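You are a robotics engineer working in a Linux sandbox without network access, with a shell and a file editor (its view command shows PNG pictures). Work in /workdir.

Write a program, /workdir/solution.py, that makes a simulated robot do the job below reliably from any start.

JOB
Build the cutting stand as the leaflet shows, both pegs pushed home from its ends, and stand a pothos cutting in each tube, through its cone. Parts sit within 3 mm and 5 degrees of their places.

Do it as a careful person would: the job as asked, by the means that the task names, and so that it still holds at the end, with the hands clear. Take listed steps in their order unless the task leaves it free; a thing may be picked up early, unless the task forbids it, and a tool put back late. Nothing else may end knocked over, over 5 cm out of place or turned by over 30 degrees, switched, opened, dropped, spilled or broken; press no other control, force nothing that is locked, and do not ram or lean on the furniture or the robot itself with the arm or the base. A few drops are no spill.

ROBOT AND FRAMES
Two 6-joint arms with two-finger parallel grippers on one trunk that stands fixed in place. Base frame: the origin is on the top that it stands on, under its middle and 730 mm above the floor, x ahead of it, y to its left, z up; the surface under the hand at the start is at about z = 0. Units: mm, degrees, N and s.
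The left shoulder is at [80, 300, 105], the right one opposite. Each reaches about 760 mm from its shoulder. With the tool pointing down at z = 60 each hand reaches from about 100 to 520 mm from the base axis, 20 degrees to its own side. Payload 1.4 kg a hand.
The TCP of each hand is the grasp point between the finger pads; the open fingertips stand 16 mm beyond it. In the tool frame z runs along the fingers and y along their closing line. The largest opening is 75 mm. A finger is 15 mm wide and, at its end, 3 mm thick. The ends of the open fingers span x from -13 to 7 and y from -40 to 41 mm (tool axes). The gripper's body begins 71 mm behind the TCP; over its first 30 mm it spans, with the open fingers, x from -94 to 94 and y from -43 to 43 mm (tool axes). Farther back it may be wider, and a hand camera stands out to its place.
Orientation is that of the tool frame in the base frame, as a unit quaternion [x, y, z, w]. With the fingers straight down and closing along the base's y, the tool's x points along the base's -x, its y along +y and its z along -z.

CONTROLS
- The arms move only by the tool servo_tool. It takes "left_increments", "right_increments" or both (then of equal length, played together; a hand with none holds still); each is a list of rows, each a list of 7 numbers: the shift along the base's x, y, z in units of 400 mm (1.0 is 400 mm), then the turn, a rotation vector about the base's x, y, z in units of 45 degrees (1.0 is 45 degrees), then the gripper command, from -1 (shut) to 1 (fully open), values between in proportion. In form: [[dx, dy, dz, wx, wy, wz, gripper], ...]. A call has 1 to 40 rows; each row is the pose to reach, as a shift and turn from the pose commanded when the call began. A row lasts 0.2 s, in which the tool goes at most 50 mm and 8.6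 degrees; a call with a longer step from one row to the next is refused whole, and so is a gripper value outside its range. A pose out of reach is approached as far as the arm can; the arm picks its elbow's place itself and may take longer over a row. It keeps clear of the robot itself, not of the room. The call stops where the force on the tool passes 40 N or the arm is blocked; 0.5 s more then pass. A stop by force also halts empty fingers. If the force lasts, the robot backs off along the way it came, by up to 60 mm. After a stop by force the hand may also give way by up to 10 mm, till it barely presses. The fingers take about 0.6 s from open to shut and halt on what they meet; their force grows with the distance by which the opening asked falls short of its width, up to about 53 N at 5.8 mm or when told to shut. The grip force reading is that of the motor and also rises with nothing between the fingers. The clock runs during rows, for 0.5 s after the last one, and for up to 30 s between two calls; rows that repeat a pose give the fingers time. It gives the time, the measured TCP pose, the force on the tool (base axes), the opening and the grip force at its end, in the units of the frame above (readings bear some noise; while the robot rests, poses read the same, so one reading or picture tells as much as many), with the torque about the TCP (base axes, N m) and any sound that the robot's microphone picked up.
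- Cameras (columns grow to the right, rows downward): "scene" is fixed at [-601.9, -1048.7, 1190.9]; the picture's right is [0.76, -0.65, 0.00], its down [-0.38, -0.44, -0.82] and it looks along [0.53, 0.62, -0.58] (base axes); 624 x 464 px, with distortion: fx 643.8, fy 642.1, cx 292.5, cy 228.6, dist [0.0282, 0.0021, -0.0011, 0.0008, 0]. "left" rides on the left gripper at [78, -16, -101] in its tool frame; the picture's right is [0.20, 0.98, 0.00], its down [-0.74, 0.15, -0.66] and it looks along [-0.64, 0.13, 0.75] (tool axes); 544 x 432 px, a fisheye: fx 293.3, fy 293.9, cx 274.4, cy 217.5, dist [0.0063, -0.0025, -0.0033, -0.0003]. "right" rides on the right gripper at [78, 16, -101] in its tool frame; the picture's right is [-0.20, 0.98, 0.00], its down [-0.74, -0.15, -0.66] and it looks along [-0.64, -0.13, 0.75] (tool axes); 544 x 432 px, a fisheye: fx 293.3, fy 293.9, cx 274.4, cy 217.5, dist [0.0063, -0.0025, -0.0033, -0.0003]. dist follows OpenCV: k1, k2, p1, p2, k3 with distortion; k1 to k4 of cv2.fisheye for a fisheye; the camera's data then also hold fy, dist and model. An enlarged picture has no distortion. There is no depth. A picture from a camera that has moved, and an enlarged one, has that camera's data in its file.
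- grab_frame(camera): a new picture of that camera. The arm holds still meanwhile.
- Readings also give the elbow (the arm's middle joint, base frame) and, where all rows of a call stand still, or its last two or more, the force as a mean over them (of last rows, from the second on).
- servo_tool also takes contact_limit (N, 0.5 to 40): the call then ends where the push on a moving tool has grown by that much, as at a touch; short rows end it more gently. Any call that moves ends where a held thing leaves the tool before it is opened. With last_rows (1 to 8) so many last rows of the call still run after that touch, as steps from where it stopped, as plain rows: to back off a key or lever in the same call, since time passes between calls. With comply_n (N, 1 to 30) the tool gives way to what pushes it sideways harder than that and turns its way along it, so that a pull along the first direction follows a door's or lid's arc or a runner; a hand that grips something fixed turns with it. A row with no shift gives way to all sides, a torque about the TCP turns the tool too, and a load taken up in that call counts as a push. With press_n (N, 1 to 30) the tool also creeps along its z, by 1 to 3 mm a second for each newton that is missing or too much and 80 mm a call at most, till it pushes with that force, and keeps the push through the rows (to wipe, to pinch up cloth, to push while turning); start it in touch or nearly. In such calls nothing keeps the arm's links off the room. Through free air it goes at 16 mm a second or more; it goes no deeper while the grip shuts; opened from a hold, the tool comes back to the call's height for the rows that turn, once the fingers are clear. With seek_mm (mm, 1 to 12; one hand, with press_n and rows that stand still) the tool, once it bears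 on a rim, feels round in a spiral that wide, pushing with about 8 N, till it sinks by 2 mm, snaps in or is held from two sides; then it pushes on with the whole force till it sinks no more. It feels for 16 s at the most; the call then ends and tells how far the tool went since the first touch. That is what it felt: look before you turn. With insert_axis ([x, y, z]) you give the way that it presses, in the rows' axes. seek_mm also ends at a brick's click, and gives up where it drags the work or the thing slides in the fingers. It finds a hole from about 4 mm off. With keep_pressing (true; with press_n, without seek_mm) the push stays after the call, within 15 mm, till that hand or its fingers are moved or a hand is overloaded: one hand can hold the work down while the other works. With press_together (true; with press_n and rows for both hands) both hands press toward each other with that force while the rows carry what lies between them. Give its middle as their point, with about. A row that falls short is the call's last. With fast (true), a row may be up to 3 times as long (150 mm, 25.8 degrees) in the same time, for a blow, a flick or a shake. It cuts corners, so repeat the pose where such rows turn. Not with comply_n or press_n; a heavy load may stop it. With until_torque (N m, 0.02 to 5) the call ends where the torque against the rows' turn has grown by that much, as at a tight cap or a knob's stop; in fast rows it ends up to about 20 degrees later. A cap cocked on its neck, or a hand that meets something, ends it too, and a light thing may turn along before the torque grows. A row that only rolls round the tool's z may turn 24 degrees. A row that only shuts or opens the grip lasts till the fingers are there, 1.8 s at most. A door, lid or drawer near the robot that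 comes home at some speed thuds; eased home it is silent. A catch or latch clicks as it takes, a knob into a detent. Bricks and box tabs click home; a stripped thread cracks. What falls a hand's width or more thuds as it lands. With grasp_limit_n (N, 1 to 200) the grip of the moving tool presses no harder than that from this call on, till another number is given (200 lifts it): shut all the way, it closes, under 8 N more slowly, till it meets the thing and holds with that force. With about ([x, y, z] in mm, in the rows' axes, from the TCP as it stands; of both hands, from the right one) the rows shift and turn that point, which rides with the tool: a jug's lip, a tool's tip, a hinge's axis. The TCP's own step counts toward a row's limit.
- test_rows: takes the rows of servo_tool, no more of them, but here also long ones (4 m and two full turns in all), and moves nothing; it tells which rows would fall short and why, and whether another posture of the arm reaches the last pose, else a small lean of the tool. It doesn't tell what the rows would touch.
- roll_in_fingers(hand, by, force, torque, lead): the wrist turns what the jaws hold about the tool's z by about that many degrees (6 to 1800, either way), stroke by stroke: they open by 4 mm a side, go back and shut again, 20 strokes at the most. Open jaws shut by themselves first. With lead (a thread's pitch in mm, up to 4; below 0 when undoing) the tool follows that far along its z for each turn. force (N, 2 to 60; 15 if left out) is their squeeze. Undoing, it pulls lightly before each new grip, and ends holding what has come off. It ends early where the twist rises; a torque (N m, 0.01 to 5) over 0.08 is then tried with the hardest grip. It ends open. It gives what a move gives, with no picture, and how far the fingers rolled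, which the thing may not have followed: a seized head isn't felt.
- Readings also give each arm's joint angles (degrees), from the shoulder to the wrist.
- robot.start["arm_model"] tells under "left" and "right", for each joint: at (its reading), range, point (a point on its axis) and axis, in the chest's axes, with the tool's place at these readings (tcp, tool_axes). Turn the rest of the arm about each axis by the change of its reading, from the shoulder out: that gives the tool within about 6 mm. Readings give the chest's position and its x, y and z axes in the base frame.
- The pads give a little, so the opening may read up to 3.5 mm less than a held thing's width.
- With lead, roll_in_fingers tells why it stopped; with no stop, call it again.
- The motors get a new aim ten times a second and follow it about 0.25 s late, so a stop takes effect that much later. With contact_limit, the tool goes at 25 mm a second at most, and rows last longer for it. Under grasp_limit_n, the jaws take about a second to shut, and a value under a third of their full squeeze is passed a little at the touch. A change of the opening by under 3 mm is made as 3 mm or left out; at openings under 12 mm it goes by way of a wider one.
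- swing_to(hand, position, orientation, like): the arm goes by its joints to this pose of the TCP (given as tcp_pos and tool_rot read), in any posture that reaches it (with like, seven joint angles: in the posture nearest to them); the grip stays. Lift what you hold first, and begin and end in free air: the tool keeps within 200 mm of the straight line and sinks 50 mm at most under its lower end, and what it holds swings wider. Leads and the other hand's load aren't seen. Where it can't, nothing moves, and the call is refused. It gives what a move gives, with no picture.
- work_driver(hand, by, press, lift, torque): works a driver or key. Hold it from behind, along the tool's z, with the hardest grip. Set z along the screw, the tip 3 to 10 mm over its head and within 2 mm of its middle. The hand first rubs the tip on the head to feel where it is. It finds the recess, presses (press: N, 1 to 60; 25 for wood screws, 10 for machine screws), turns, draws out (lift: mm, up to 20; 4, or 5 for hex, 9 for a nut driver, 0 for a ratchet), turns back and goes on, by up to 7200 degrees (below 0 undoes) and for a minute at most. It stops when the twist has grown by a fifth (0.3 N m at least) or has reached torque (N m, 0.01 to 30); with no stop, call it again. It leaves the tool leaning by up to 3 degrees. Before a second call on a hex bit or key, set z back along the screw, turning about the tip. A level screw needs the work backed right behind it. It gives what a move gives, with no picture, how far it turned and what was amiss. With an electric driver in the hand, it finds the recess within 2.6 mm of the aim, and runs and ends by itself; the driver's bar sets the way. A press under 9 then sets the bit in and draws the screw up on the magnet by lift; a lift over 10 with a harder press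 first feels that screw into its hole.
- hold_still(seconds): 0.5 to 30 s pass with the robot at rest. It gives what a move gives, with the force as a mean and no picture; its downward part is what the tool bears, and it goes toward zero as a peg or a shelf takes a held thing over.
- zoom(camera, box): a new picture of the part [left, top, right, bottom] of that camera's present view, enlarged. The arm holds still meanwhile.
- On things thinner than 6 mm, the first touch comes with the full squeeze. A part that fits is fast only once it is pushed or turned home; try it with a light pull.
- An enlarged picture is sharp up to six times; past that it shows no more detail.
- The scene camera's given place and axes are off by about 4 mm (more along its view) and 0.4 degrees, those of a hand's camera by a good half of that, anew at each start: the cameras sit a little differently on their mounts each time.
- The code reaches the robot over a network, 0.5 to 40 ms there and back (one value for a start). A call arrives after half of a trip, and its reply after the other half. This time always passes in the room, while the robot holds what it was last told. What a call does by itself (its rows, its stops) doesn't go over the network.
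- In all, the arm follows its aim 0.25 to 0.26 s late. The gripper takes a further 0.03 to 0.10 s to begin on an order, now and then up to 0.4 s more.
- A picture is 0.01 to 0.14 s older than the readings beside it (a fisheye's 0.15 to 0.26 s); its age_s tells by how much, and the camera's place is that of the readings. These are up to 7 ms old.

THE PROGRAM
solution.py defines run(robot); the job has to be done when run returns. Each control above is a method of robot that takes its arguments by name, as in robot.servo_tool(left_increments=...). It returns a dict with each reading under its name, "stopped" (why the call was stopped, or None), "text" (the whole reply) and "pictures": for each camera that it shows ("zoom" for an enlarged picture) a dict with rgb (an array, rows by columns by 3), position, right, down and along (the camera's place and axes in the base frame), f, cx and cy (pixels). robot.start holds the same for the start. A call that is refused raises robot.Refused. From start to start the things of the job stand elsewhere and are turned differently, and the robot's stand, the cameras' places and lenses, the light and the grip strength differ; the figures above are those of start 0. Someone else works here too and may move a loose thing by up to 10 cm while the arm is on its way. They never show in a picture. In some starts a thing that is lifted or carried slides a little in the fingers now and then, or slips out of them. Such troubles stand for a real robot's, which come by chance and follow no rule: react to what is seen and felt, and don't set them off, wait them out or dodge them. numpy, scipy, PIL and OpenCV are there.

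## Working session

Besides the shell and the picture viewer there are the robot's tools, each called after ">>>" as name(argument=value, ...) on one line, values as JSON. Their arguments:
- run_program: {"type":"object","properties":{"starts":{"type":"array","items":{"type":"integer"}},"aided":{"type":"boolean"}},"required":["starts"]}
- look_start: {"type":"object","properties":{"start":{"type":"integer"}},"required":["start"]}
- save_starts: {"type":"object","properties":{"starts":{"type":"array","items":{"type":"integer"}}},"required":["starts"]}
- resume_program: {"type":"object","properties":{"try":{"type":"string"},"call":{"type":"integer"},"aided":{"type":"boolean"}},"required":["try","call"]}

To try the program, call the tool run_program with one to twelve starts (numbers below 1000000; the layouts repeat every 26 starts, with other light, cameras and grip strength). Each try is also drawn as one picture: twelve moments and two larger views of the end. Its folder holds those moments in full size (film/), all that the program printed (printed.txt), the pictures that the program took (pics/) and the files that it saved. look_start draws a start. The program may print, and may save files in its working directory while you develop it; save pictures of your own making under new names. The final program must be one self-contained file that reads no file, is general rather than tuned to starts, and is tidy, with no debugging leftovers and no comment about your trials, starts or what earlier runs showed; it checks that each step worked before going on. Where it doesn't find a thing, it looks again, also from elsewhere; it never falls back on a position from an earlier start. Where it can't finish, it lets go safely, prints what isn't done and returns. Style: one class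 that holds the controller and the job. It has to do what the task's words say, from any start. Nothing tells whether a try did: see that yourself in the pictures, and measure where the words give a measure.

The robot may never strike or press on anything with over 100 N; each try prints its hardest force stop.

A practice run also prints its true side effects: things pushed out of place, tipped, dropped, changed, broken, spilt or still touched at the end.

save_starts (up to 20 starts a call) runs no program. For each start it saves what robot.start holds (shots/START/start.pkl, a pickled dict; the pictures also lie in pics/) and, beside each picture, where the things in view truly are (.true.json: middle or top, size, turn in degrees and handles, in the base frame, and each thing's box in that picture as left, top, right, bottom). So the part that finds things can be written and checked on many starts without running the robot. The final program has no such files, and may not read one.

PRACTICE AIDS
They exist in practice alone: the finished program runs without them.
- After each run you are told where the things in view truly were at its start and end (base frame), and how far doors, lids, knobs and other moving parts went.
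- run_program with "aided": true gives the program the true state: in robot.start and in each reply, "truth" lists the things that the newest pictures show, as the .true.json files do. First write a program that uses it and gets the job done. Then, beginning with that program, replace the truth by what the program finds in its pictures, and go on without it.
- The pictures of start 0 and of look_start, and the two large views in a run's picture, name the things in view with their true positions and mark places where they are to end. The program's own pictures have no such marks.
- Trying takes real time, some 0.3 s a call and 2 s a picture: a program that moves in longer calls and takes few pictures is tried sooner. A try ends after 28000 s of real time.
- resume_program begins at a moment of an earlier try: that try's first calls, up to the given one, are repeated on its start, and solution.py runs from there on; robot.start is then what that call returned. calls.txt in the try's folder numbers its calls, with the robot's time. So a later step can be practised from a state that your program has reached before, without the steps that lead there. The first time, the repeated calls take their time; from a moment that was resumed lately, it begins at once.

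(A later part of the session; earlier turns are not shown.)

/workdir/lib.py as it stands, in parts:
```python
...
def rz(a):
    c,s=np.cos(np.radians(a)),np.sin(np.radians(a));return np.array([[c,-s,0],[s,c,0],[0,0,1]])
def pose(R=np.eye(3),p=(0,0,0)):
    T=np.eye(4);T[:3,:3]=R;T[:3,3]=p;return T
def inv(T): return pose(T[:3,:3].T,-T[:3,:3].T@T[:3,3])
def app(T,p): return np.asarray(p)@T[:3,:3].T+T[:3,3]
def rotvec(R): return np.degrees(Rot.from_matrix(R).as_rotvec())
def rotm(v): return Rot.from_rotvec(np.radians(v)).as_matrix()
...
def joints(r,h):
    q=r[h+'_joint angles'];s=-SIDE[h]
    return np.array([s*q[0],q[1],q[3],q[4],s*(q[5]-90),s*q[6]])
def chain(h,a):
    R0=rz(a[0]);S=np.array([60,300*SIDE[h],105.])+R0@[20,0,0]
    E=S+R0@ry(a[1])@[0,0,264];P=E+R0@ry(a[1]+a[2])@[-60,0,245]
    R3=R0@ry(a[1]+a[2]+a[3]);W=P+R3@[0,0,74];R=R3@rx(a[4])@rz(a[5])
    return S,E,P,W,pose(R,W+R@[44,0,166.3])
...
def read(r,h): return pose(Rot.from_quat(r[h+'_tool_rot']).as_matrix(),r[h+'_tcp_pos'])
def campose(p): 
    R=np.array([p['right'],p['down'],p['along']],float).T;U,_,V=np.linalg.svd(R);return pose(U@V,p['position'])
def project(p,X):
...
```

>>> run_program(starts=[9,23,13], aided=true)

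```text
start 9: the program ran to its end; ended at 176 s after 186 calls; force stops 0; side effects: none; picture: runs/007_start9/film.png
truly, at the start (base frame, mm): walnut base board middle [408.0, -60.0, 12.0], turned -97.0 degrees; walnut rail middle [288.0, -50.0, 8.0], turned -90.0 degrees; walnut upright middle [515.0, -362.0, 64.0], turned -87.0 degrees; locking peg middle [499.0, 471.0, 9.0], turned 76.0 degrees; walnut upright middle [518.0, -422.0, 64.0], turned -87.0 degrees; locking peg middle [452.0, -335.0, 9.0], turned -79.0 degrees; brass name plate middle [521.0, -497.0, 28.0], turned -87.0 degrees; glass tube middle [412.0, 221.0, 53.0], turned -107.0 degrees; ceramic cone middle [181.0, -79.0, 15.0], turned -18.0 degrees; pothos cutting middle [637.0, 229.0, 4.0], turned 169.0 degrees; glass tube middle [346.0, 220.0, 53.0], turned -169.0 degrees; ceramic cone middle [414.0, -537.0, 15.0], turned -18.0 degrees; pothos cutting middle [625.0, 362.0, 15.0], turned 99.0 degrees; glass tube middle [428.0, 341.0, 53.0], turned 176.0 degrees; ceramic cone middle [155.0, -224.0, 15.0], turned 55.0 degrees; pothos cutting middle [324.0, 290.0, 15.0], turned 139.0 degrees
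truly, at the end (base frame, mm): walnut base board middle [408.0, -60.0, 12.0], turned -97.0 degrees; walnut rail middle [288.0, -50.0, 8.0], turned -90.0 degrees; walnut upright middle [515.0, -362.0, 64.0], turned -87.0 degrees; locking peg middle [499.0, 471.0, 9.0], turned 76.0 degrees; walnut upright middle [518.0, -422.0, 64.0], turned -87.0 degrees; locking peg middle [452.0, -335.0, 9.0], turned -79.0 degrees; brass name plate middle [521.0, -497.0, 28.0], turned -87.0 degrees; glass tube middle [412.0, 221.0, 53.0], turned -107.0 degrees; ceramic cone middle [181.0, -79.0, 15.0], turned -18.0 degrees; pothos cutting middle [637.0, 229.0, 4.0], turned 169.0 degrees; glass tube middle [346.0, 220.0, 53.0], turned -169.0 degrees; ceramic cone middle [414.0, -537.0, 15.0], turned -18.0 degrees; pothos cutting middle [625.0, 362.0, 15.0], turned 99.0 degrees; glass tube middle [428.0, 341.0, 53.0], turned 176.0 degrees; ceramic cone middle [155.0, -224.0, 15.0], turned 55.0 degrees; pothos cutting middle [324.0, 290.0, 15.0], turned 139.0 degrees
.97  -2.94] [-0.78  0.46 -0.09  0.88 -1.03 -0.46] None []
right [16.86 -1.58 93.95 67.13 -7.38 15.71] [-0.06 -0.82  1.15  0.37 -0.12 -0.51] None []
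right [23.51  3.07 87.68 77.62  0.26 29.02] [ 0.19  0.03 -0.08 -1.12  0.64 -0.02] None []
right [16.2  -3.71 90.11 75.71 -4.6  31.21] [ 0.6   1.11 -1.41  0.69  0.5   0.39] None []
right [ 36.34   0.31  91.35  56.53 -11.25  32.45] [-0.34 -0.91  0.25  0.37  0.15  0.15] None []
right [ 32.05  -1.12  93.14  51.38 -10.85  26.83] [ 0.45  0.52  0.26  0.02 -0.35  0.57] None []
right [37.14  9.08 75.45 71.35  4.74 20.56] [-0.64 -0.88  0.95 -0.95 -0.74 -0.16] None []
right [ 31.43  16.74  69.5   76.44 -15.36  39.14] [ 0.47  0.56 -1.2   0.86  0.86 -1.24] None []
right [36.24 20.22 56.54 78.18 -7.16 47.31] [-0.54 -0.12  0.06 -0.28 -0.94  0.39] None []
right [34.41  4.   65.24 77.59 -0.53 50.48] [ 0.89  1.2  -0.74  0.21  0.33  0.12] None []
right [27.01  4.21 76.9  68.4  -8.61 53.32] [-0.51 -0.01  0.2   0.8   0.31 -0.32] None []
right [ 15.13 -11.9   88.91  58.2  -29.85  48.27] [-0.23  0.5  -0.81  0.3  -0.25  0.93] None []
right [ 21.87  15.19  56.62  80.95 -29.74  20.87] [-0.47 -1.59  2.08 -1.45 -0.66 -0.07] None []
right [ 28.05   4.77  65.75  84.6  -19.96  10.79] [ 0.05  0.83 -0.25 -0.3  -0.34  0.31] None []
right [ -4.98  -7.11  91.31  80.17 -44.06   4.63] [ 0.28  0.21 -0.81  1.03  0.96 -0.43] None []
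right [  7.62 -28.58 126.75  40.03 -46.84 -20.32] [-0.62 -0.22 -0.15  0.67 -0.46 -0.48] None []
right [ -1.52 -15.81 113.38  63.45 -42.93 -49.45] [ 0.42 -0.59  0.92 -0.45 -0.77 -0.15] None []
right [ -5.95 -25.85 119.89  55.65 -40.46 -49.95] [ 0.35  1.05 -1.09  0.75 -0.14  0.05] None []
right [ -7.9  -25.81 118.72  69.27 -47.38 -64.67] [-0.2  -0.39  0.48 -1.37  0.78  0.37] None []
right [ -8.9  -14.13 116.31  67.01 -48.14 -76.73] [-0.6  -0.47  0.69  1.19  0.04 -1.27] None []
right [ -4.26  -8.05 103.06  74.09 -33.37 -69.16] [-0.24 -0.05 -0.16 -0.39 -0.73 -0.04] None []
right [ -1.89  -1.    98.5   76.65 -47.15 -65.13] [ 0.09  0.2  -0.3   0.15  0.85  0.03] None []
right [-17.39 -24.67 119.31  41.49 -42.97 -73.97] [ 0.49  0.97 -1.61  1.91 -0.73  0.17] None []
right [ 23.05 -30.35 130.44  33.15 -16.84 -20.53] [ 0.15 -0.25 -0.24  0.75  0.94 -0.67] None []
right [ 15.98 -21.77 122.86  28.9  -39.29  20.21] [ 0.42 -0.23  0.84 -0.2   0.99 -0.01] None []
right [52.66 12.35 84.55 62.2  20.68 47.16] [-0.76 -1.15  0.65 -1.2  -0.88 -1.16] None []
right [52.31 23.6  39.95 83.59 18.5  75.51] [ 0.19  2.   -4.05  2.61  0.6  -0.01] None []

start 23: the program ran to its end; ended at 193 s after 186 calls; force stops 0; side effects: none; picture: runs/007_start23/film.png
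truly, at the start (base frame, mm): walnut base board middle [362.0, -75.0, 12.0], turned -89.0 degrees; walnut rail middle [259.0, -51.0, 8.0], turned -89.0 degrees; walnut upright middle [469.0, -307.0, 64.0], turned -89.0 degrees; locking peg middle [220.0, 298.0, 9.0], turned -26.0 degrees; walnut upright middle [470.0, -367.0, 64.0], turned -89.0 degrees; locking peg middle [190.0, -438.0, 9.0], turned -114.0 degrees; brass name plate middle [472.0, -442.0, 28.0], turned -89.0 degrees; glass tube middle [131.0, 30.0, 53.0], turned 152.0 degrees; ceramic cone middle [565.0, -331.0, 15.0], turned 68.0 degrees; pothos cutting middle [409.0, 381.0, 15.0], turned -127.0 degrees; glass tube middle [216.0, 224.0, 53.0], turned 24.0 degrees; ceramic cone middle [87.0, -57.0, 15.0], turned 34.0 degrees; pothos cutting middle [334.0, 544.0, 15.0], turned 33.0 degrees; glass tube middle [446.0, 37.0, 53.0], turned -90.0 degrees; ceramic cone middle [359.0, -419.0, 15.0], turned -64.0 degrees; pothos cutting middle [296.0, 223.0, 21.0], turned -61.0 degrees
truly, at the end (base frame, mm): walnut base board middle [362.0, -75.0, 12.0], turned -89.0 degrees; walnut rail middle [259.0, -51.0, 8.0], turned -89.0 degrees; walnut upright middle [469.0, -307.0, 64.0], turned -89.0 degrees; locking peg middle [220.0, 298.0, 9.0], turned -26.0 degrees; walnut upright middle [470.0, -367.0, 64.0], turned -89.0 degrees; locking peg middle [190.0, -438.0, 9.0], turned -114.0 degrees; brass name plate middle [472.0, -442.0, 28.0], turned -89.0 degrees; ceramic cone middle [565.0, -331.0, 15.0], turned 68.0 degrees; pothos cutting middle [409.0, 381.0, 15.0], turned -127.0 degrees; glass tube middle [216.0, 224.0, 53.0], turned 24.0 degrees; ceramic cone middle [87.0, -57.0, 15.0], turned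 34.0 degrees; pothos cutting middle [334.0, 544.0, 15.0], turned 33.0 degrees; glass tube middle [446.0, 37.0, 53.0], turned -90.0 degrees; ceramic cone middle [359.0, -419.0, 15.0], turned -64.0 degrees; pothos cutting middle [296.0, 223.0, 21.0], turned -61.0 degrees; glass tube middle [267.0, 393.0, 53.0], turned 58.0 degrees
 -0.98 -0.14 -0.67] None []
right [ -4.98  -7.11  91.31  80.17 -44.06   4.63] [-0.22  0.21 -0.61  0.73  0.96 -0.23] None []
right [ 24.74  -0.74  84.22  71.66 -15.78  10.59] [-0.84  0.04 -0.12  0.74 -1.22 -0.09] None []
right [28.7  -2.14 82.35 78.15 -8.22  7.16] [ 0.3   1.04 -0.05 -0.65  0.22  0.74] None []
right [ 28.05   4.77  65.75  84.6  -19.96  10.79] [ 0.45 -0.87 -0.25 -0.4   0.76 -0.29] None []
right [ 35.22   3.31  77.26  75.76 -11.9   26.73] [-0.52  0.79 -1.06  1.34 -0.7  -0.33] None []
right [ 31.43  16.74  69.5   76.44 -15.36  39.14] [ 0.57 -1.24  1.1  -0.44  0.86 -0.14] None []
right [32.78 -0.68 84.36 74.18  2.08 34.23] [-0.38  1.58 -0.86  0.22 -0.88  0.97] None []
right [ 36.34   0.31  91.35  56.53 -11.25  32.45] [-0.34 -0.11 -0.15  0.27  0.75 -0.05] None []
right [ 18.13  -1.16  85.54  69.72 -24.28  37.64] [ 0.47 -0.64  1.86 -1.92 -0.02 -0.34] None []
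right [39.01  0.58 76.37 82.84 13.13 -1.19] [-0.71 -0.28 -1.17  0.76 -1.33  0.19] None []
right [ 28.04  -1.93  84.33  83.95 -19.87 -23.23] [ 0.76  0.43 -0.63  0.05  1.07  0.13] None []
right [  0.89   2.54  92.83  77.24 -37.33 -51.6 ] [-0.19 -0.64 -0.43  1.06  0.23 -0.6 ] None []
right [ -4.26  -8.05 103.06  74.09 -33.37 -69.16] [ 0.16  1.35 -0.36  0.31 -0.83  0.26] None []
right [-13.73   0.5  101.68  73.4  -47.78 -80.79] [-0.17 -1.1   1.32 -0.6   0.98  0.19] None []
right [-19.15  -6.37  96.37  71.06 -42.6  -81.63] [ 0.15  0.97  0.23 -0.06 -1.1   0.03] None []
right [-26.54 -17.69 105.18  77.88 -49.08 -92.93] [-0.26 -0.01 -1.38 -0.08  0.58 -0.07] None []
right [-16.34 -15.14 110.5   71.48 -46.2  -85.03] [-0.46 -0.76  0.1   0.02 -0.9  -0.37] None []
right [ -8.9  -14.13 116.31  67.01 -48.14 -76.73] [ 0.    0.13 -0.21  0.29  0.84 -0.27] None []
right [ -7.9  -25.81 118.72  69.27 -47.38 -64.67] [-0.1   0.41  0.68 -1.37 -0.22  0.17] None []
right [-22.19 -12.64 106.2   83.83 -37.14 -77.71] [ 0.09 -0.46  0.8   0.47 -0.86  0.01] None []
right [ -5.95 -25.85 119.89  55.65 -40.46 -49.95] [-0.55  0.75 -1.29  1.55  0.76 -0.65] None []
right [-13.65 -20.88 119.24  49.56 -33.62 -44.44] [ 0.45 -0.92  0.16 -0.06 -0.98 -0.16] None []
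right [-19.68 -17.03 109.98  62.42 -22.82 -39.06] [ 0.08 -0.07  1.12 -1.22  0.22  0.06] None []
right [ -1.52 -15.81 113.38  63.45 -42.93 -49.45] [-0.38  0.21 -0.88  0.55  1.13  0.45] None []
right [ -5.36  -5.54  87.87  80.18 -18.06 -48.47] [ 0.16 -0.36  0.93 -0.18 -1.04 -0.53] None []
right [52.66 12.35 84.55 62.2  20.68 47.16] [-0.66 -0.25 -0.15  1.3  -0.88 -0.06] None []

start 13: the program ran to its end; ended at 179 s after 186 calls; force stops 0; side effects: none; picture: runs/007_start13/film.png
truly, at the start (base frame, mm): walnut base board middle [363.0, 0.0, 12.0], turned -90.0 degrees; walnut rail middle [239.0, -28.0, 8.0], turned -94.0 degrees; walnut upright middle [445.0, -291.0, 64.0], turned -88.0 degrees; locking peg middle [148.0, 281.0, 9.0], turned -168.0 degrees; walnut upright middle [447.0, -351.0, 64.0], turned -88.0 degrees; locking peg middle [156.0, -344.0, 9.0], turned -113.0 degrees; brass name plate middle [449.0, -426.0, 28.0], turned -88.0 degrees; glass tube middle [337.0, 353.0, 53.0], turned -162.0 degrees; ceramic cone middle [633.0, -233.0, 15.0], turned -116.0 degrees; pothos cutting middle [412.0, 569.0, 20.0], turned -82.0 degrees; glass tube middle [584.0, 491.0, 53.0], turned -38.0 degrees; ceramic cone middle [289.0, -482.0, 15.0], turned -84.0 degrees; pothos cutting middle [108.0, 489.0, 50.0], turned -85.0 degrees; glass tube middle [230.0, 365.0, 53.0], turned -9.0 degrees; ceramic cone middle [307.0, -361.0, 15.0], turned 22.0 degrees; pothos cutting middle [482.0, 336.0, 7.0], turned -3.0 degrees
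truly, at the end (base frame, mm): walnut base board middle [363.0, 0.0, 12.0], turned -90.0 degrees; walnut rail middle [239.0, -28.0, 8.0], turned -94.0 degrees; walnut upright middle [445.0, -291.0, 64.0], turned -88.0 degrees; locking peg middle [148.0, 281.0, 9.0], turned -168.0 degrees; walnut upright middle [447.0, -351.0, 64.0], turned -88.0 degrees; locking peg middle [156.0, -344.0, 9.0], turned -113.0 degrees; brass name plate middle [449.0, -426.0, 28.0], turned -88.0 degrees; glass tube middle [337.0, 353.0, 53.0], turned -162.0 degrees; ceramic cone middle [633.0, -233.0, 15.0], turned -116.0 degrees; pothos cutting middle [412.0, 569.0, 20.0], turned -82.0 degrees; glass tube middle [584.0, 491.0, 53.0], turned -38.0 degrees; ceramic cone middle [289.0, -482.0, 15.0], turned -84.0 degrees; pothos cutting middle [108.0, 489.0, 50.0], turned -85.0 degrees; glass tube middle [230.0, 365.0, 53.0], turned -9.0 degrees; ceramic cone middle [307.0, -361.0, 15.0], turned 22.0 degrees; pothos cutting middle [482.0, 336.0, 7.0], turned -3.0 degrees
] None []
right [ 24.13  -9.98 102.41  65.12 -36.49 -22.05] [-0.73 -0.12  0.09  0.18  0.69  0.95] None []
right [ 19.99  -4.28  96.18  72.62 -48.61 -12.92] [ 0.71 -0.82  0.92 -1.02  0.01 -0.78] None []
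right [ 11.5  -12.18 111.69  56.84 -49.19 -33.97] [ 0.2   0.88 -1.39  0.86  0.19  1.17] None []
right [  0.95 -18.43 116.62  60.34 -48.83 -48.33] [-0.25  0.13 -0.12 -0.04 -0.07 -0.67] None []
right [ -1.52 -15.81 113.38  63.45 -42.93 -49.45] [ 0.02 -0.89  1.42 -0.45 -0.87  0.15] None []
right [ -5.95 -25.85 119.89  55.65 -40.46 -49.95] [-0.25  1.05 -1.79  1.35 -0.44 -0.25] None []
right [-13.65 -20.88 119.24  49.56 -33.62 -44.44] [ 0.15 -0.72  0.56 -0.46  0.22 -0.46] None []
right [ -7.9  -25.81 118.72  69.27 -47.38 -64.67] [-0.7   0.51  0.88 -0.67  0.58  0.27] None []
right [ -0.1  -31.28 127.02  57.75 -47.62 -68.2 ] [ 0.    0.18 -1.12  0.65  0.22  0.3 ] None []
right [ -8.9  -14.13 116.31  67.01 -48.14 -76.73] [ 0.5  -0.87  1.59 -1.31 -0.06  0.23] None []
right [  2.78 -13.95 112.34  66.21 -43.14 -83.83] [-0.58  0.45 -0.54  0.89 -1.26 -0.47] None []
right [ -1.89  -1.    98.5   76.65 -47.15 -65.13] [ 0.39 -0.   -0.2   0.35  1.25 -0.87] None []
right [  0.89   2.54  92.83  77.24 -37.33 -51.6 ] [-0.39  0.16 -0.43  0.16 -0.97  0.1 ] None []
right [ 14.01 -26.75 115.79  50.85 -25.39 -42.99] [-0.11  0.75 -0.69  0.45  0.19 -0.21] None []
right [ 23.05 -30.35 130.44  33.15 -16.84 -20.53] [-0.15 -0.25 -0.24  0.35 -0.26 -0.27] None []
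right [ 21.21  -9.58 109.02  46.13 -41.99  -6.53] [ 0.69 -0.62  1.48 -1.23  1.09  0.13] None []
right [ 19.99   8.87  79.08  76.13 -46.2   10.67] [ 0.01 -0.17 -0.38  0.37  0.3   0.23] None []
right [ 30.31  10.5   73.94  82.79 -31.76  10.73] [-0.71  0.4  -0.64  0.21 -1.24 -0.03] None []
right [ 28.05   4.77  65.75  84.6  -19.96  10.79] [ 0.65  0.53  0.75 -0.3   0.06  0.21] None []
right [ 34.23  11.11  60.1   83.85 -32.05  16.92] [-0.43 -1.11  0.    0.55  1.15 -0.02] None []
right [ 25.69   9.49  59.86  77.66 -37.84  24.49] [ 0.61  0.81 -0.16 -0.36  0.24  0.11] None []
right [ 16.6    9.16  77.41  76.56 -41.11  36.82] [-0.1   0.04 -0.31 -0.26  0.41 -0.22] None []
right [ 31.43  16.74  69.5   76.44 -15.36  39.14] [-0.63 -1.44  1.2  -0.14 -1.44 -0.04] None []
right [ 36.34   0.31  91.35  56.53 -11.25  32.45] [ 0.36  1.09 -0.65  0.27  0.55  1.15] None []
right [52.66 12.35 84.55 62.2  20.68 47.16] [ 0.14 -1.05  0.95 -0.8   0.02 -1.06] None []
right [ 35.07 -11.92  90.71  72.38  -9.37 -30.72] [ 0.43  0.42 -0.01 -1.08  0.87  0.92] None []
```

```bash
cd /workdir; stat -c '%y %n' runs/007_start*/solution.py runs/007_start*/log.pkl runs/007_start*/film.png; cat > tmp/g.py <<'E'
import sys;sys.path.insert(0,'/workdir')
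from lib import *
L=pickle.load(open('runs/007_start9/log.pkl','rb'))
ims=[]
B=pose(rz(-97),[408,-60,24])
for l in L[2::8]:
    p=l['pic'];im=p['rgb'][:,:,::-1].copy()
    X=np.vstack([np.linspace(a,b,30) for a,b in zip([[-200,-48,0],[200,-48,0],[200,48,0],[-200,48,0]],[[200,-48,0],[200,48,0],[-200,48,0],[-200,-48,0]])])
    for u in project(p,app(inv(campose(p))@B,X)):cv2.circle(im,tuple(np.round(u).astype(int).tolist()),1,(0,0,255),-1)
    ims.append(cv2.resize(im,(400,400)))
cv2.imwrite('tmp/a.png',np.vstack([np.hstack(ims[:4]),np.hstack(ims[4:8])]))
print(L[5]['r2'].get('truth'))
E
python3 tmp/g.py | cut -c1-400
```

```text
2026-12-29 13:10:37.402153343 +0000 runs/007_start13/solution.py
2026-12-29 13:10:37.293161915 +0000 runs/007_start23/solution.py
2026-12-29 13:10:37.235137424 +0000 runs/007_start9/solution.py
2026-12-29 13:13:46.603160526 +0000 runs/007_start13/log.pkl
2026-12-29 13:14:07.083161390 +0000 runs/007_start23/log.pkl
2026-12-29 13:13:43.995160416 +0000 runs/007_start9/log.pkl
1970-01-01 00:00:00.000000000 +0000 runs/007_start13/film.png
1970-01-01 00:00:00.000000000 +0000 runs/007_start23/film.png
1970-01-01 00:00:00.000000000 +0000 runs/007_start9/film.png
[{'name': 'walnut base board', 'centre': [408.0, -60.0, 12.0], 'size': [400.0, 96.0, 24.0], 'yaw': -97.0, 'tilt': 0, 'foot_top_z': [0.0, 24.0]}, {'name': 'walnut rail', 'centre': [288.0, -50.0, 8.0], 'size': [400.0, 54.0, 15.0], 'yaw': -90.0, 'tilt': 0, 'foot_top_z': [0.0, 15.0]}, {'name': 'walnut upright', 'centre': [515.0, -362.0, 64.0], 'size': [14.0, 54.0, 113.0], 'yaw': -87.0, 'tilt': 0, 'foo
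```

View /workdir/tmp/a.png

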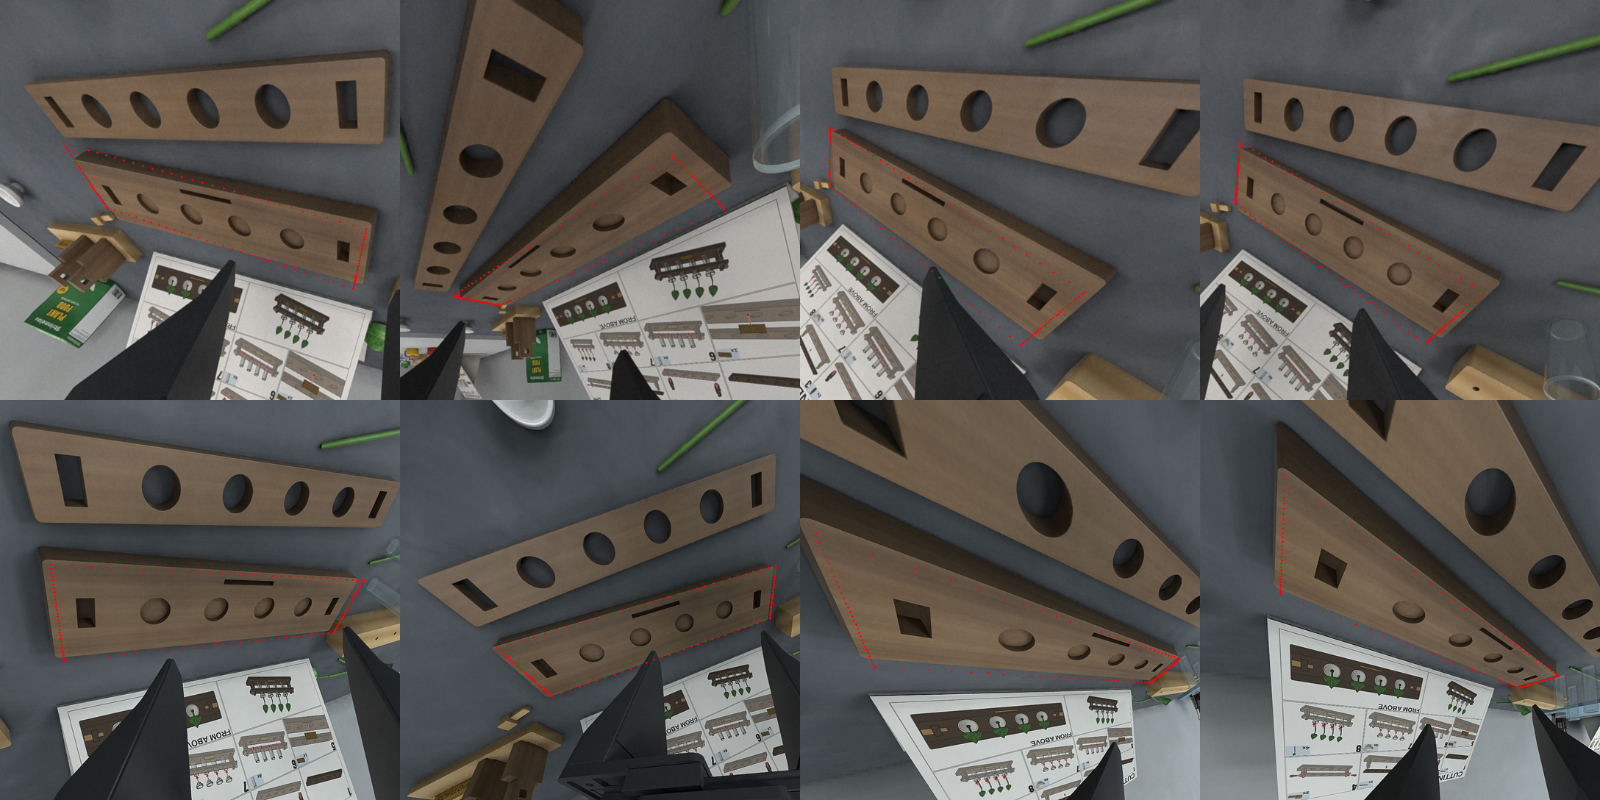

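```bash
cd /workdir && cat > vis.py <<'E'
from lib import *
def line(a,b,step=1.):
    a,b=np.array(a,float),np.array(b,float);L=np.linalg.norm(b-a);n=max(int(L/step),1);s=(np.arange(n)+.5)/n
    s=s[(s*L>.8)&((1-s)*L>.8)]
    return np.c_[a+s[:,None]*(b-a),np.tile((b-a)/L,(len(s),1))]
def loop(P,trim=0):
    P=np.array(P,float);out=[]
    for a,b in zip(P,np.roll(P,-1,0)):
        d=(b-a)/np.linalg.norm(b-a)*trim;out.append(line(a+d,b-d))
    return np.vstack(out)
def rect(cx,cy,z,sx,sy,trim=0): return loop([[cx+i*sx/2,cy+j*sy/2,z] for i,j in((-1,-1),(1,-1),(1,1),(-1,1))],trim)
def circle(cx,cy,z,r):
    t=np.linspace(0,2*np.pi,int(6.3*r),endpoint=False);c,s=np.cos(t),np.sin(t)
    return np.c_[cx+r*c,cy+r*s,z+0*t,-s,c,0*t]
def twist(d): return pose(rotm(d[3:]),d[:3])
def untwist(T): return np.r_[T[:3,3],rotvec(T[:3,:3])]
class View:
    def __init__(s,pic,C=None):
        s.rgb=pic['rgb'];s.f=pic['f'];s.c=np.array([pic['cx'],pic['cy']]);s.C=campose(pic) if C is None else C
        s.im=cv2.GaussianBlur(s.rgb.astype(np.float32),(0,0),0.8);s.size=np.array(s.rgb.shape[1::-1])
    def px(s,X): return X[...,:2]/np.maximum(X[...,2:],1e-3)*s.f+s.c
    def at(s,uv):
        u=uv.reshape(len(uv),-1,2).astype(np.float32)
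        return cv2.remap(s.im,u[...,0],u[...,1],cv2.INTER_LINEAR,borderMode=cv2.BORDER_REPLICATE).reshape(uv.shape[:-1]+(3,))
def hidden(eye,P,boxes):
    out=np.zeros(len(P),bool)
    for T,h in boxes:
        M=inv(T);e=app(M,eye);d=app(M,P)-e;d[np.abs(d)<1e-9]=1e-9
        a,b=(-h-e)/d,(h-e)/d;t0=np.minimum(a,b).max(1);t1=np.maximum(a,b).min(1)
        out|=(t0<t1)&(t0<1)&(t1>0)
    return out
def samples(v,E,solids,T,blockers=(),gap=5):
    M=inv(v.C)@T;X=app(M,E[:,:3]);u=v.px(X);t=v.px(X+E[:,3:]@M[:3,:3].T*.1)-u
    k=np.linalg.norm(t,axis=1);ok=(X[:,2]>15)&(u>4).all(1)&(u<v.size-5).all(1)
    cum=np.floor(np.cumsum(k*10*ok)/gap);ok&=np.r_[True,cum[1:]>cum[:-1]]
    i=np.flatnonzero(ok)
    i=i[~hidden(v.C[:3,3],app(T,E[i,:3]),[(T@B,h-.15) for B,h in solids]+list(blockers))]
    t=t[i]/k[i,None];n=np.c_[t[:,1],-t[:,0]];X=X[i]
    G=v.f/X[:,2:]*np.c_[n,-(n*X[:,:2]).sum(1)/X[:,2]]@M[:3,:3]
    return i,u[i],n,np.c_[G,np.radians(np.cross(E[i,:3],G))]
def profile(v,u,n,R):
    o=np.arange(-R-2,R+3);t=np.c_[-n[:,1],n[:,0]]
    p=v.at(u[:,None,None]+o[None,:,None,None]*n[:,None,None]+np.array([-2,-1,0,1,2])[None,None,:,None]*t[:,None,None]).mean(2)
    g=(p[:,2:]-p[:,:-2])/2;lev=p.mean((1,2))[:,None]+12
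    return np.sqrt(g.mean(2)**2+(g[...,0]-g[...,2])**2*2)/lev
def edge(v,u,n,R,floor=.012):
    S=profile(v,u,n,R);a,b,c=S[:,:-2],S[:,1:-1],S[:,2:];o=np.arange(-R,R+1)
    sc=np.where((b>=a)&(b>c)&(b>floor),np.minimum(b,.06)**.5*np.exp(-(o/(.8*R))**2),0);j=sc.argmax(1);r=np.arange(len(u))
    a,b,c=a[r,j],b[r,j],c[r,j]
    return o[j]+.5*(a-c)/np.minimum(a-2*b+c,-1e-9),np.where(sc[r,j]>0,np.minimum(b/.03,1),0)
def fit(views,E,solids,T,sig,blockers=(),radii=(10,7,5,3,3,2)):
    T0=T;L=np.diag(1/np.array(sig,float)**2)
    for R in radii:
        Js,rs,ws=[],[],[]
        for v in views:
            i,u,n,J=samples(v,E,solids,T,blockers)
            if len(i)==0:continue
            r,w=edge(v,u,n,R);Js.append(J);rs.append(r);ws.append(w)
        if not Js:return T,0,L,0
        J,r,w0=np.vstack(Js),np.concatenate(rs),np.concatenate(ws);e=untwist(inv(T0)@T);d=np.zeros(6)
        for c in (R,R*.6,R*.4,R*.3):
            w=w0/(1+((r-J@d)/max(c*.6,.4))**2)**2;H=J.T@(J*w[:,None]);d=np.linalg.solve(H+L,J.T@(w*r)-L@e)
        T=T@twist(d)
    res=r-J@d
    return T,float(np.mean((np.abs(res)<1)&(w0>0))),H,np.sqrt((w*res**2).sum()/w.sum())
def oriented(v,tol):
    g=cv2.GaussianBlur(v.im,(0,0),1.);F=np.log(g+12);F=np.dstack([F.mean(2),(F[...,0]-F[...,2])*2])
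    gx,gy=cv2.Sobel(F,-1,1,0)/8,cv2.Sobel(F,-1,0,1)/8;out=[]
    for a in np.arange(8)*np.pi/8:
        s=np.linalg.norm(gx*np.cos(a)+gy*np.sin(a),axis=2)-1.5*np.linalg.norm(gy*np.cos(a)-gx*np.sin(a),axis=2)
        s=np.clip((s-.005)/.03,0,1).astype(np.float32);k=2*int(tol*.5)+1
        s=cv2.GaussianBlur(cv2.dilate(s,np.ones((k,k))),(0,0),tol*.5);out.append(s-.7*cv2.blur(s,(8*k+1,8*k+1)))
    return np.array(out)
def search(v,E,solids,T,cands,tol,blockers=()):
    i,u,n,J=samples(v,E,solids,T,blockers,gap=10);O=oriented(v,tol);b=np.round(np.arctan2(n[:,1],n[:,0])/np.pi*8).astype(int)%8
    M=inv(v.C)@cands;X=np.einsum('kij,nj->kni',M[:,:3,:3],E[i,:3])+M[:,None,:3,3];p=np.round(v.px(X)).astype(int)
    ok=(p>=0).all(2)&(p<v.size).all(2);p=np.clip(p,0,v.size-1)
    return (O[b,p[...,1],p[...,0]]*ok).mean(1)
def draw(v,E,solids,T,im=None,col=(0,0,255),blockers=(),gap=7):
    im=(255*(v.rgb[:,:,::-1]/255.)**.7).astype(np.uint8) if im is None else im
    for p in samples(v,E,solids,T,blockers,gap)[1]: cv2.circle(im,tuple(np.round(p*16).astype(int).tolist()),10,col,-1,cv2.LINE_AA,4)
    return im
def box(c,s): return pose(p=c),np.array(s,float)/2
def board(L=400,W=96,H=24,mx=172,ml=15.5,mw=29.5,p=70,r=16,sy=-34,sl=71,sw=5):
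    return [rect(0,0,H,L,W,5),rect(0,0,0,L,W,5),np.vstack([rect(s*mx,0,H,ml,mw) for s in(-1,1)]),np.vstack([circle(k*p,0,H,r) for k in(-1.5,-.5,.5,1.5)]),rect(0,sy,H,sl,sw)]
def rail(L=400,W=54,H=15,mx=172,ml=16,mw=30,p=70,r=16.5):
    return [rect(0,0,H,L,W,5),rect(0,0,0,L,W,5),np.vstack([rect(s*mx,0,H,ml,mw) for s in(-1,1)]),np.vstack([circle(k*p,0,H,r) for k in(-1.5,-.5,.5,1.5)])]
def fingers(T,w=75):
    return [(T@pose(p=[-43,s*(w/2+t/2),z]),np.array([52,t/2+2,10.])) for s in(-1,1) for z,t in((-52,28),(-34,24))]+[(T@pose(p=[x,s*(w/2+t/2),z]),np.array([hx,t/2+2,10.])) for s in(-1,1) for x,hx,z,t in((-22,32,-14,17),(-10,20,8,10))]+[(T@pose(p=[-43,0,-75]),np.array([54,68,17.]))]
E
cat > tmp/g.py <<'E'
import sys;sys.path.insert(0,'/workdir')
from vis import *
out=[]
for st,B,Rl in ((9,pose(rz(-97),[408,-60,0]),pose(rz(-90),[288,-50,0])),(13,pose(rz(-90),[363,0,0]),pose(rz(-94),[239,-28,0]))):
  L=pickle.load(open(f'runs/007_start{st}/log.pkl','rb'))
  for l,T,mod,sz in ((L[0],B,board,[400,96,24]),(L[1],Rl,rail,[400,54,15])):
    v=View(l['pic']);E=np.vstack(mod()[:2]);S=[box([0,0,sz[2]/2],sz)]
    c=np.array([T@pose(rz(a),[x,y,0]) for x in range(-20,21,2) for y in range(-20,21,2) for a in(-1,0,1)])
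    T1=c[search(v,np.vstack(mod()),S,T,c,3).argmax()]
    T1,q,H,rms=fit([v],E,S,T1,[9,9,9,.5,.5,2],radii=(5,3,3,2));print(untwist(inv(T)@T1),q,rms)
    x,y=np.meshgrid(np.arange(-210,210,.25),np.arange(-55,55,.25))
    im=v.at(v.px(app(inv(v.C)@T1,np.stack([x,y,0*x+sz[2]],-1))))
    out.append((255*(im[:,:,::-1]/255)**.7).astype(np.uint8)[(0 if sz[1]>60 else 90):(440 if sz[1]>60 else 350)])
cv2.imwrite('tmp/a.png',np.vstack(out[:2]))
E
python3 tmp/g.py
```

```text
[-2.49 -0.68 -7.31  0.03 -0.03  0.2 ] 0.8296703296703297 0.10665875687445177
[ -3.21   0.71 -10.41  -0.04   0.09  -0.04] 1.0 0.17849971376960388
[ -1.23 -16.23  -5.03   0.34   0.19   0.31] 0.46153846153846156 0.24306755151508347
[  0.23 -16.36  -5.19   0.24   0.43  -0.14] 0.5350553505535055 0.14216250251065246
```

View /workdir/tmp/a.png

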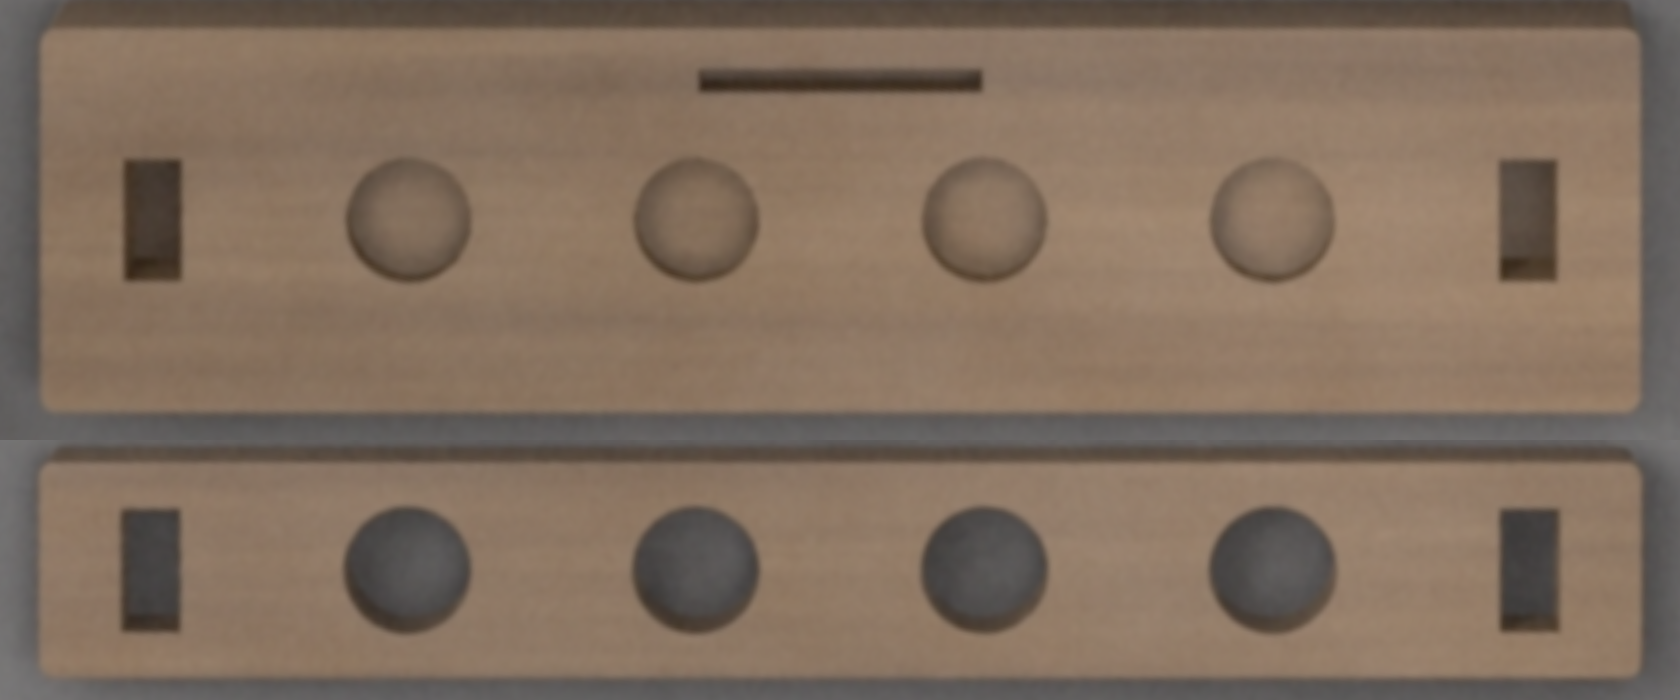

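```bash
cd /workdir && sed -i 's/ml=15.5,mw=29.5,p=70,r=16,sy=-34,sl=71,sw=5/ml=14.4,mw=30.4,p=72,r=15.6,sy=-35,sl=70.8,sw=5.6/; s/ml=16,mw=30,p=70,r=16.5/ml=14.6,mw=30.6,p=72,r=15.9/' vis.py && cat > tmp/cal1.py <<'E'
import sys;sys.path.insert(0,'/workdir')
from vis import *
import inspect
res={};keep=[]
for st,B,Rl in ((9,pose(rz(-97),[408,-60,0]),pose(rz(-90),[288,-50,0])),(13,pose(rz(-90),[363,0,0]),pose(rz(-94),[239,-28,0])),(23,pose(rz(-89),[362,-75,0]),pose(rz(-89),[259,-51,0]))):
  L=pickle.load(open(f'runs/007_start{st}/log.pkl','rb'));res[st]=[]
  E=np.vstack(board());S=[box([0,0,12],[400,96,24])];ER=np.vstack(rail());SR=[box([0,0,7.5],[400,54,15])]
  for l in L[2:]:
    v=View(l['pic']);h=l['cam'];bl=fingers(read(l['r'],h));g=np.arange(-6,6.1,.75)
    c=v.C[:3,3];cs=np.array([pose(p=c)@pose(rotm([a,b,d]))@pose(p=-c)@B for a in g for b in g for d in g]) if 0 else None
    W=np.array(np.meshgrid(g,g,g)).reshape(3,-1).T;Rm=rotm(W);cs=np.tile(np.eye(4),(len(W),1,1));cs[:,:3,:3]=Rm;cs[:,:3,3]=c-Rm@c;cs=cs@B
    sc=search(v,E,S,B,cs,6,bl);best=None
    for k in np.argsort(-sc)[:3]:
        o=fit([v],E,S,cs[k],[9,9,9,3,3,3],bl,radii=(12,9,7,5,3,3,2))
        if best is None or o[1]>best[1]:best=o
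    T,q,H,rms=best
    TR,qr,HR,_=fit([v],ER,SR,T@inv(B)@Rl,[3,3,1,.3,.3,1],bl)
    res[st].append(dict(h=h,q=joints(l['r'],h),C=v.C,T=T,H=H,qual=q,rms=rms,TR=TR,HR=HR,qr=qr,tcp=read(l['r'],h)))
    if q>.75:keep.append((v,T,TR if qr>.75 else None,bl))
  print(st,np.array([r['qual'] for r in res[st]]),np.median([r['rms'] for r in res[st]]))
pickle.dump(res,open('tmp/cal1.pkl','wb'))
def dims(mod,S,items,fixed):
    p0={k:v.default for k,v in inspect.signature(mod).parameters.items()};names=[k for k in p0 if k not in fixed];A=0;b=0
    E=np.vstack(mod(**p0));D=[]
    for k in names:
        E2=np.vstack(mod(**{**p0,k:p0[k]+1e-4}));D.append((E2-E)[:,:3]/1e-4)
    for v,T,bl in items:
        i,u,n,J=samples(v,E,S,T,bl);r,w=edge(v,u,n,2);w=w/(1+(r/.6)**2)**2
        K=np.array([(J[:,:3]*d[i]).sum(1) for d in D]).T
        P=np.linalg.solve(J.T@(J*w[:,None])+1e-3*np.eye(6),(J*w[:,None]).T);K=K-J@(P@K);r=r-J@(P@r)
        A=A+K.T@(K*w[:,None]);b=b+K.T@(w*r)
    print({k:round(p0[k]+d,2) for k,d in zip(names,np.linalg.solve(A,b).tolist())})
dims(board,S,[(v,T,bl) for v,T,TR,bl in keep],['L']);dims(rail,SR,[(v,TR,bl) for v,T,TR,bl in keep if TR is not None],['L'])
E
time python3 tmp/cal1.py
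```

```text
9 [0.89 0.82 0.82 0.84 0.8  0.79 0.87 0.9  0.86 0.83 0.92 0.94 0.93 0.95 0.89 0.92 0.82 1.   0.85 0.81 0.8  0.81 1.   0.99 1.   0.95 0.96 0.96 0.84 0.79 1.   1.   0.96
 0.83 0.95 1.   1.   0.93 0.87 1.   1.   1.   1.   1.   1.   1.   1.   0.94 0.88 0.91 0.89 0.89 0.89 0.88 0.87 0.93 0.88 0.79 0.83 1.  ] 0.14658094847779762
13 [0.96 0.94 0.98 0.94 0.9  0.89 0.96 0.88 1.   0.99 0.9  0.96 0.88 0.91 0.95 0.99 0.99 0.92 0.99 1.   0.92 0.85 1.   1.   0.89 1.   1.   0.89 1.   1.   1.   0.93 0.91
 0.91 1.   0.96 0.91 0.88 0.89 0.89 0.92 0.88 0.87 0.92 0.92 0.89 0.91 0.96 0.82 0.9  1.   1.   1.   1.   1.   1.   1.   0.99 0.99 1.  ] 0.16946649251210671
23 [0.8  0.87 0.81 0.78 0.71 0.77 0.93 0.87 0.91 0.89 0.94 1.   0.99 0.91 0.89 1.   0.97 1.   1.   0.83 0.99 0.96 0.97 0.92 1.   0.87 0.96 0.86 1.   0.91 1.   0.98 0.91
 0.96 1.   1.   1.   1.   1.   0.99 1.   0.97 1.   1.   0.99 0.93 0.89 0.85 0.86 0.98 0.95 0.86 0.88 0.92 0.93 0.94 0.99 0.95 0.99 0.86] 0.1677760836711562
{'W': 95.88, 'H': 22.85, 'mx': 171.98, 'ml': 14.55, 'mw': 30.42, 'p': 72.01, 'r': 15.6, 'sy': -34.84, 'sl': 70.84, 'sw': 5.7}
{'W': 53.76, 'H': 14.63, 'mx': 172.07, 'ml': 14.86, 'mw': 30.81, 'p': 72.04, 'r': 15.91}
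real	1m15.875s
user	1m13.301s
sys	0m2.713s
```

```bash
cd /workdir && cat > tmp/cal2.py <<'E'
import sys;sys.path.insert(0,'/workdir')
from vis import *
from scipy.optimize import least_squares
res=pickle.load(open('tmp/cal1.pkl','rb'))
TB={9:(408,-60,-97),13:(363,0,-90),23:(362,-75,-89)}
def torques(h,a):
    S,E,P,W,T=chain(h,a);R0=rz(a[0]);R3=R0@ry(a[1]+a[2]+a[3])
    ms=[(1.24,(S+E)/2+(E-S)*.0,1),(0.85,(E+P)/2,2),(0.46,W+R3@[-50,0,-10],3),(0.35,app(T,[-44,0,-166]),4),(0.55,app(T,[-40,0,-90]),5)]
    ax=[np.array([0,0,1.]),R0[:,1],R0[:,1],R0[:,1],R3[:,0],T[:3,2]];pt=[S,S,E,P,W,W]
    return np.array([sum(ax[j]@np.cross(c-pt[j],[0,0,-9.81*m]) for m,c,k in ms if k>=j)/1000 for j in range(6)])
def run(st,h,use,verbose=False):
    D=[r for r in res[st] if r['h']==h and r['qual']>.78]
    M0=np.mean([untwist(inv(CAM[h])@inv(fk(h,r['q']))@r['C']) for r in D],0);M=CAM[h]@twist(M0)
    U,_,V=np.linalg.svd(M[:3,:3]);M[:3,:3]=U@V
    for i,r in enumerate(D):
        r['a']=ik(h,r['C']@inv(M),-20);r['tau']=torques(h,r['a']);r['Z']=inv(r['C'])@r['T']
        r['dir']=np.sign(r['a']-D[i-1]['a']) if i else np.zeros(6)
        Cv=np.linalg.inv(r['H']/.3**2)+np.diag([.1,.1,.1,.03,.03,.03])**2;r['W']=np.linalg.cholesky(np.linalg.inv(Cv)).T
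    def model(x,r):
        dq=x[:6].copy()
        if 'g' in use: dq+=x[15:21]*r['tau']
        if 'b' in use: dq+=x[21:27]*np.tanh(r['tau']/.03)
        if 'd' in use: dq+=x[27:33]*r['dir']
        if 's' in use: dq+=x[33:39]*np.radians(r['a']-am)
        T=fk(h,r['a']+dq)
        if 'base' in use: T=twist(np.r_[0,0,x[39],x[40:42],0])@T
        return T@M@twist(x[6:12])
    am=np.mean([r['a'] for r in D],0)
    sig=np.r_[[3]*6,[2.5]*3,[.3]*3,.4,.4,.4,[3]*6,[2]*6,[1]*6,[3]*6,2,.5,.5]
    def errs(x):
        B=pose(rz(TB[st][2]+x[14]),[TB[st][0]+x[12],TB[st][1]+x[13],0])
        return [untwist(inv(r['Z'])@inv(model(x,r))@B) for r in D]
    def f(x): return np.r_[np.concatenate([r['W']@e for r,e in zip(D,errs(x))]),x/sig]
    o=least_squares(f,np.zeros(42),loss='soft_l1');x=o.x;e=np.array(errs(x))
    print(st,h,use,'cost',round(o.cost),'rms',e.std(0))
    if verbose:
        print('  off',x[:6],'cam',x[6:12],'B',x[12:15]);[print('  ',n,x[i:i+6]) for n,i in(('g',15),('b',21),('d',27),('s',33),('base',39)) if n in use]
        return D,x,model
if __name__=='__main__':
  for st in (9,13):
    for h in SIDE:
        for use in ([],['g'],['g','b']): run(st,h,use,len(use)==2)
        run(st,h,['g','b','d','s','base'],True)
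E
time python3 tmp/cal2.py
```

```text
9 left [] cost 1043 rms [1.55 1.32 1.36 0.44 0.21 0.19]
9 left ['g'] cost 932 rms [1.34 1.18 1.34 0.46 0.16 0.21]
9 left ['g', 'b'] cost 930 rms [1.38 1.16 1.32 0.46 0.16 0.22]
  off [-0.12  0.18 -2.02  0.22  0.29  3.97] cam [-2.47 -1.53  3.1  -0.12  0.02  0.14] B [-0.21  0.23 -0.04]
   g [ 0.    0.11  0.33  0.4  -0.11  0.88]
   b [-0.    0.08 -0.8   0.1   0.05  0.06]
9 left ['g', 'b', 'd', 's', 'base'] cost 454 rms [0.96 0.8  0.99 0.39 0.14 0.1 ]
  off [ 0.16 -0.04  0.81 -0.81  0.98  3.76] cam [-0.74  0.37  3.37  0.05 -0.08 -0.01] B [ 0.9  -1.48  0.04]
   g [ 0.    0.2  -0.19  0.36 -0.   -0.33]
   b [ 0.   -0.02  0.35 -0.35  0.08 -0.32]
   d [-0.17 -0.02 -0.01 -0.02 -0.05 -0.01]
   s [-0.05 -1.21 -0.    0.03  0.08 -0.3 ]
   base [-0.4   0.61 -0.86]
9 right [] cost 738 rms [1.07 1.11 0.9  0.38 0.15 0.18]
9 right ['g'] cost 678 rms [0.94 1.21 0.72 0.38 0.17 0.19]
9 right ['g', 'b'] cost 672 rms [0.96 1.2  0.72 0.38 0.16 0.19]
  off [-0.14 -0.14 -1.04  0.1  -0.65 -0.61] cam [-1.59  2.99  2.73  0.39  0.13  0.18] B [0.34 0.14 0.43]
   g [ 0.    0.07  0.21  0.22 -0.46 -0.41]
   b [-0.   -0.06 -0.45  0.05  0.04  0.48]
9 right ['g', 'b', 'd', 's', 'base'] cost 336 rms [0.68 0.55 0.62 0.32 0.14 0.11]
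  off [-0.46  1.18 -2.05 -0.52 -0.87 -0.68] cam [-1.18  2.36  4.86  0.39  0.16  0.2 ] B [3.99 0.33 0.1 ]
   g [ 0.   -0.22  0.53  0.65  0.23 -0.61]
   b [ 0.    0.5  -0.81 -0.23  0.09 -0.2 ]
   d [-0.16 -0.05 -0.03 -0.02 -0.02 -0.06]
   s [-0.19  1.8   0.16  0.72 -0.19 -0.17]
   base [ 2.52 -0.02 -0.34]
13 left [] cost 822 rms [0.97 1.1  1.11 0.34 0.14 0.19]
13 left ['g'] cost 685 rms [0.98 0.83 0.77 0.36 0.19 0.2 ]
13 left ['g', 'b'] cost 670 rms [0.93 0.76 0.8  0.36 0.18 0.2 ]
  off [ 0.28 -0.18 -1.45 -0.46  1.18 -1.2 ] cam [ 0.05  1.04 -4.74 -0.05  0.   -0.01] B [ 2.21 -0.69 -0.28]
   g [ 0.    0.12  0.42 -0.03 -1.25 -0.13]
   b [ 0.   -0.08 -0.61 -0.2   0.19  0.26]
13 left ['g', 'b', 'd', 's', 'base'] cost 351 rms [0.68 0.43 0.6  0.33 0.13 0.09]
  off [ 0.54 -0.43 -0.06 -0.17  1.48 -1.08] cam [ 0.02 -1.17 -1.45 -0.01  0.   -0.  ] B [ 4.7  -1.62 -0.02]
   g [-0.    0.38 -0.15 -0.07  1.07  0.38]
   b [ 0.   -0.19 -0.03 -0.07  0.09 -0.5 ]
   d [-0.14 -0.01  0.02  0.   -0.04 -0.04]
   s [-0.12 -2.43 -0.17 -0.96  0.04 -0.08]
   base [ 0.43 -0.18 -0.68]
13 right [] cost 839 rms [1.12 1.36 0.85 0.36 0.14 0.18]
13 right ['g'] cost 778 rms [1.09 1.18 0.72 0.32 0.17 0.17]
13 right ['g', 'b'] cost 772 rms [1.09 1.19 0.73 0.32 0.16 0.17]
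  off [ 0.02  0.43 -1.96 -0.64 -0.49 -3.97] cam [ 3.81 -0.2  -2.91  0.14  0.15 -0.  ] B [8.22 1.29 0.03]
   g [-0.    0.08  0.26  0.5  -0.66  0.44]
   b [-0.    0.19 -0.78 -0.28  0.13 -0.28]
13 right ['g', 'b', 'd', 's', 'base'] cost 429 rms [0.86 0.59 0.64 0.31 0.14 0.1 ]
  off [-0.1  -0.09  1.27 -0.65 -0.87 -4.21] cam [ 2.53 -2.47 -2.08  0.08  0.17  0.01] B [7.74 0.89 0.12]
   g [ 0.    0.33 -0.62  0.38  1.15  0.23]
   b [ 0.   -0.04  0.54 -0.29  0.05 -0.32]
   d [-0.15 -0.04 -0.   -0.   -0.01 -0.06]
   s [ 0.04 -1.83  0.21 -0.83  0.08  0.04]
   base [ 4.01 -0.02 -0.17]
real	1m4.596s
user	1m45.393s
sys	0m0.060s
```

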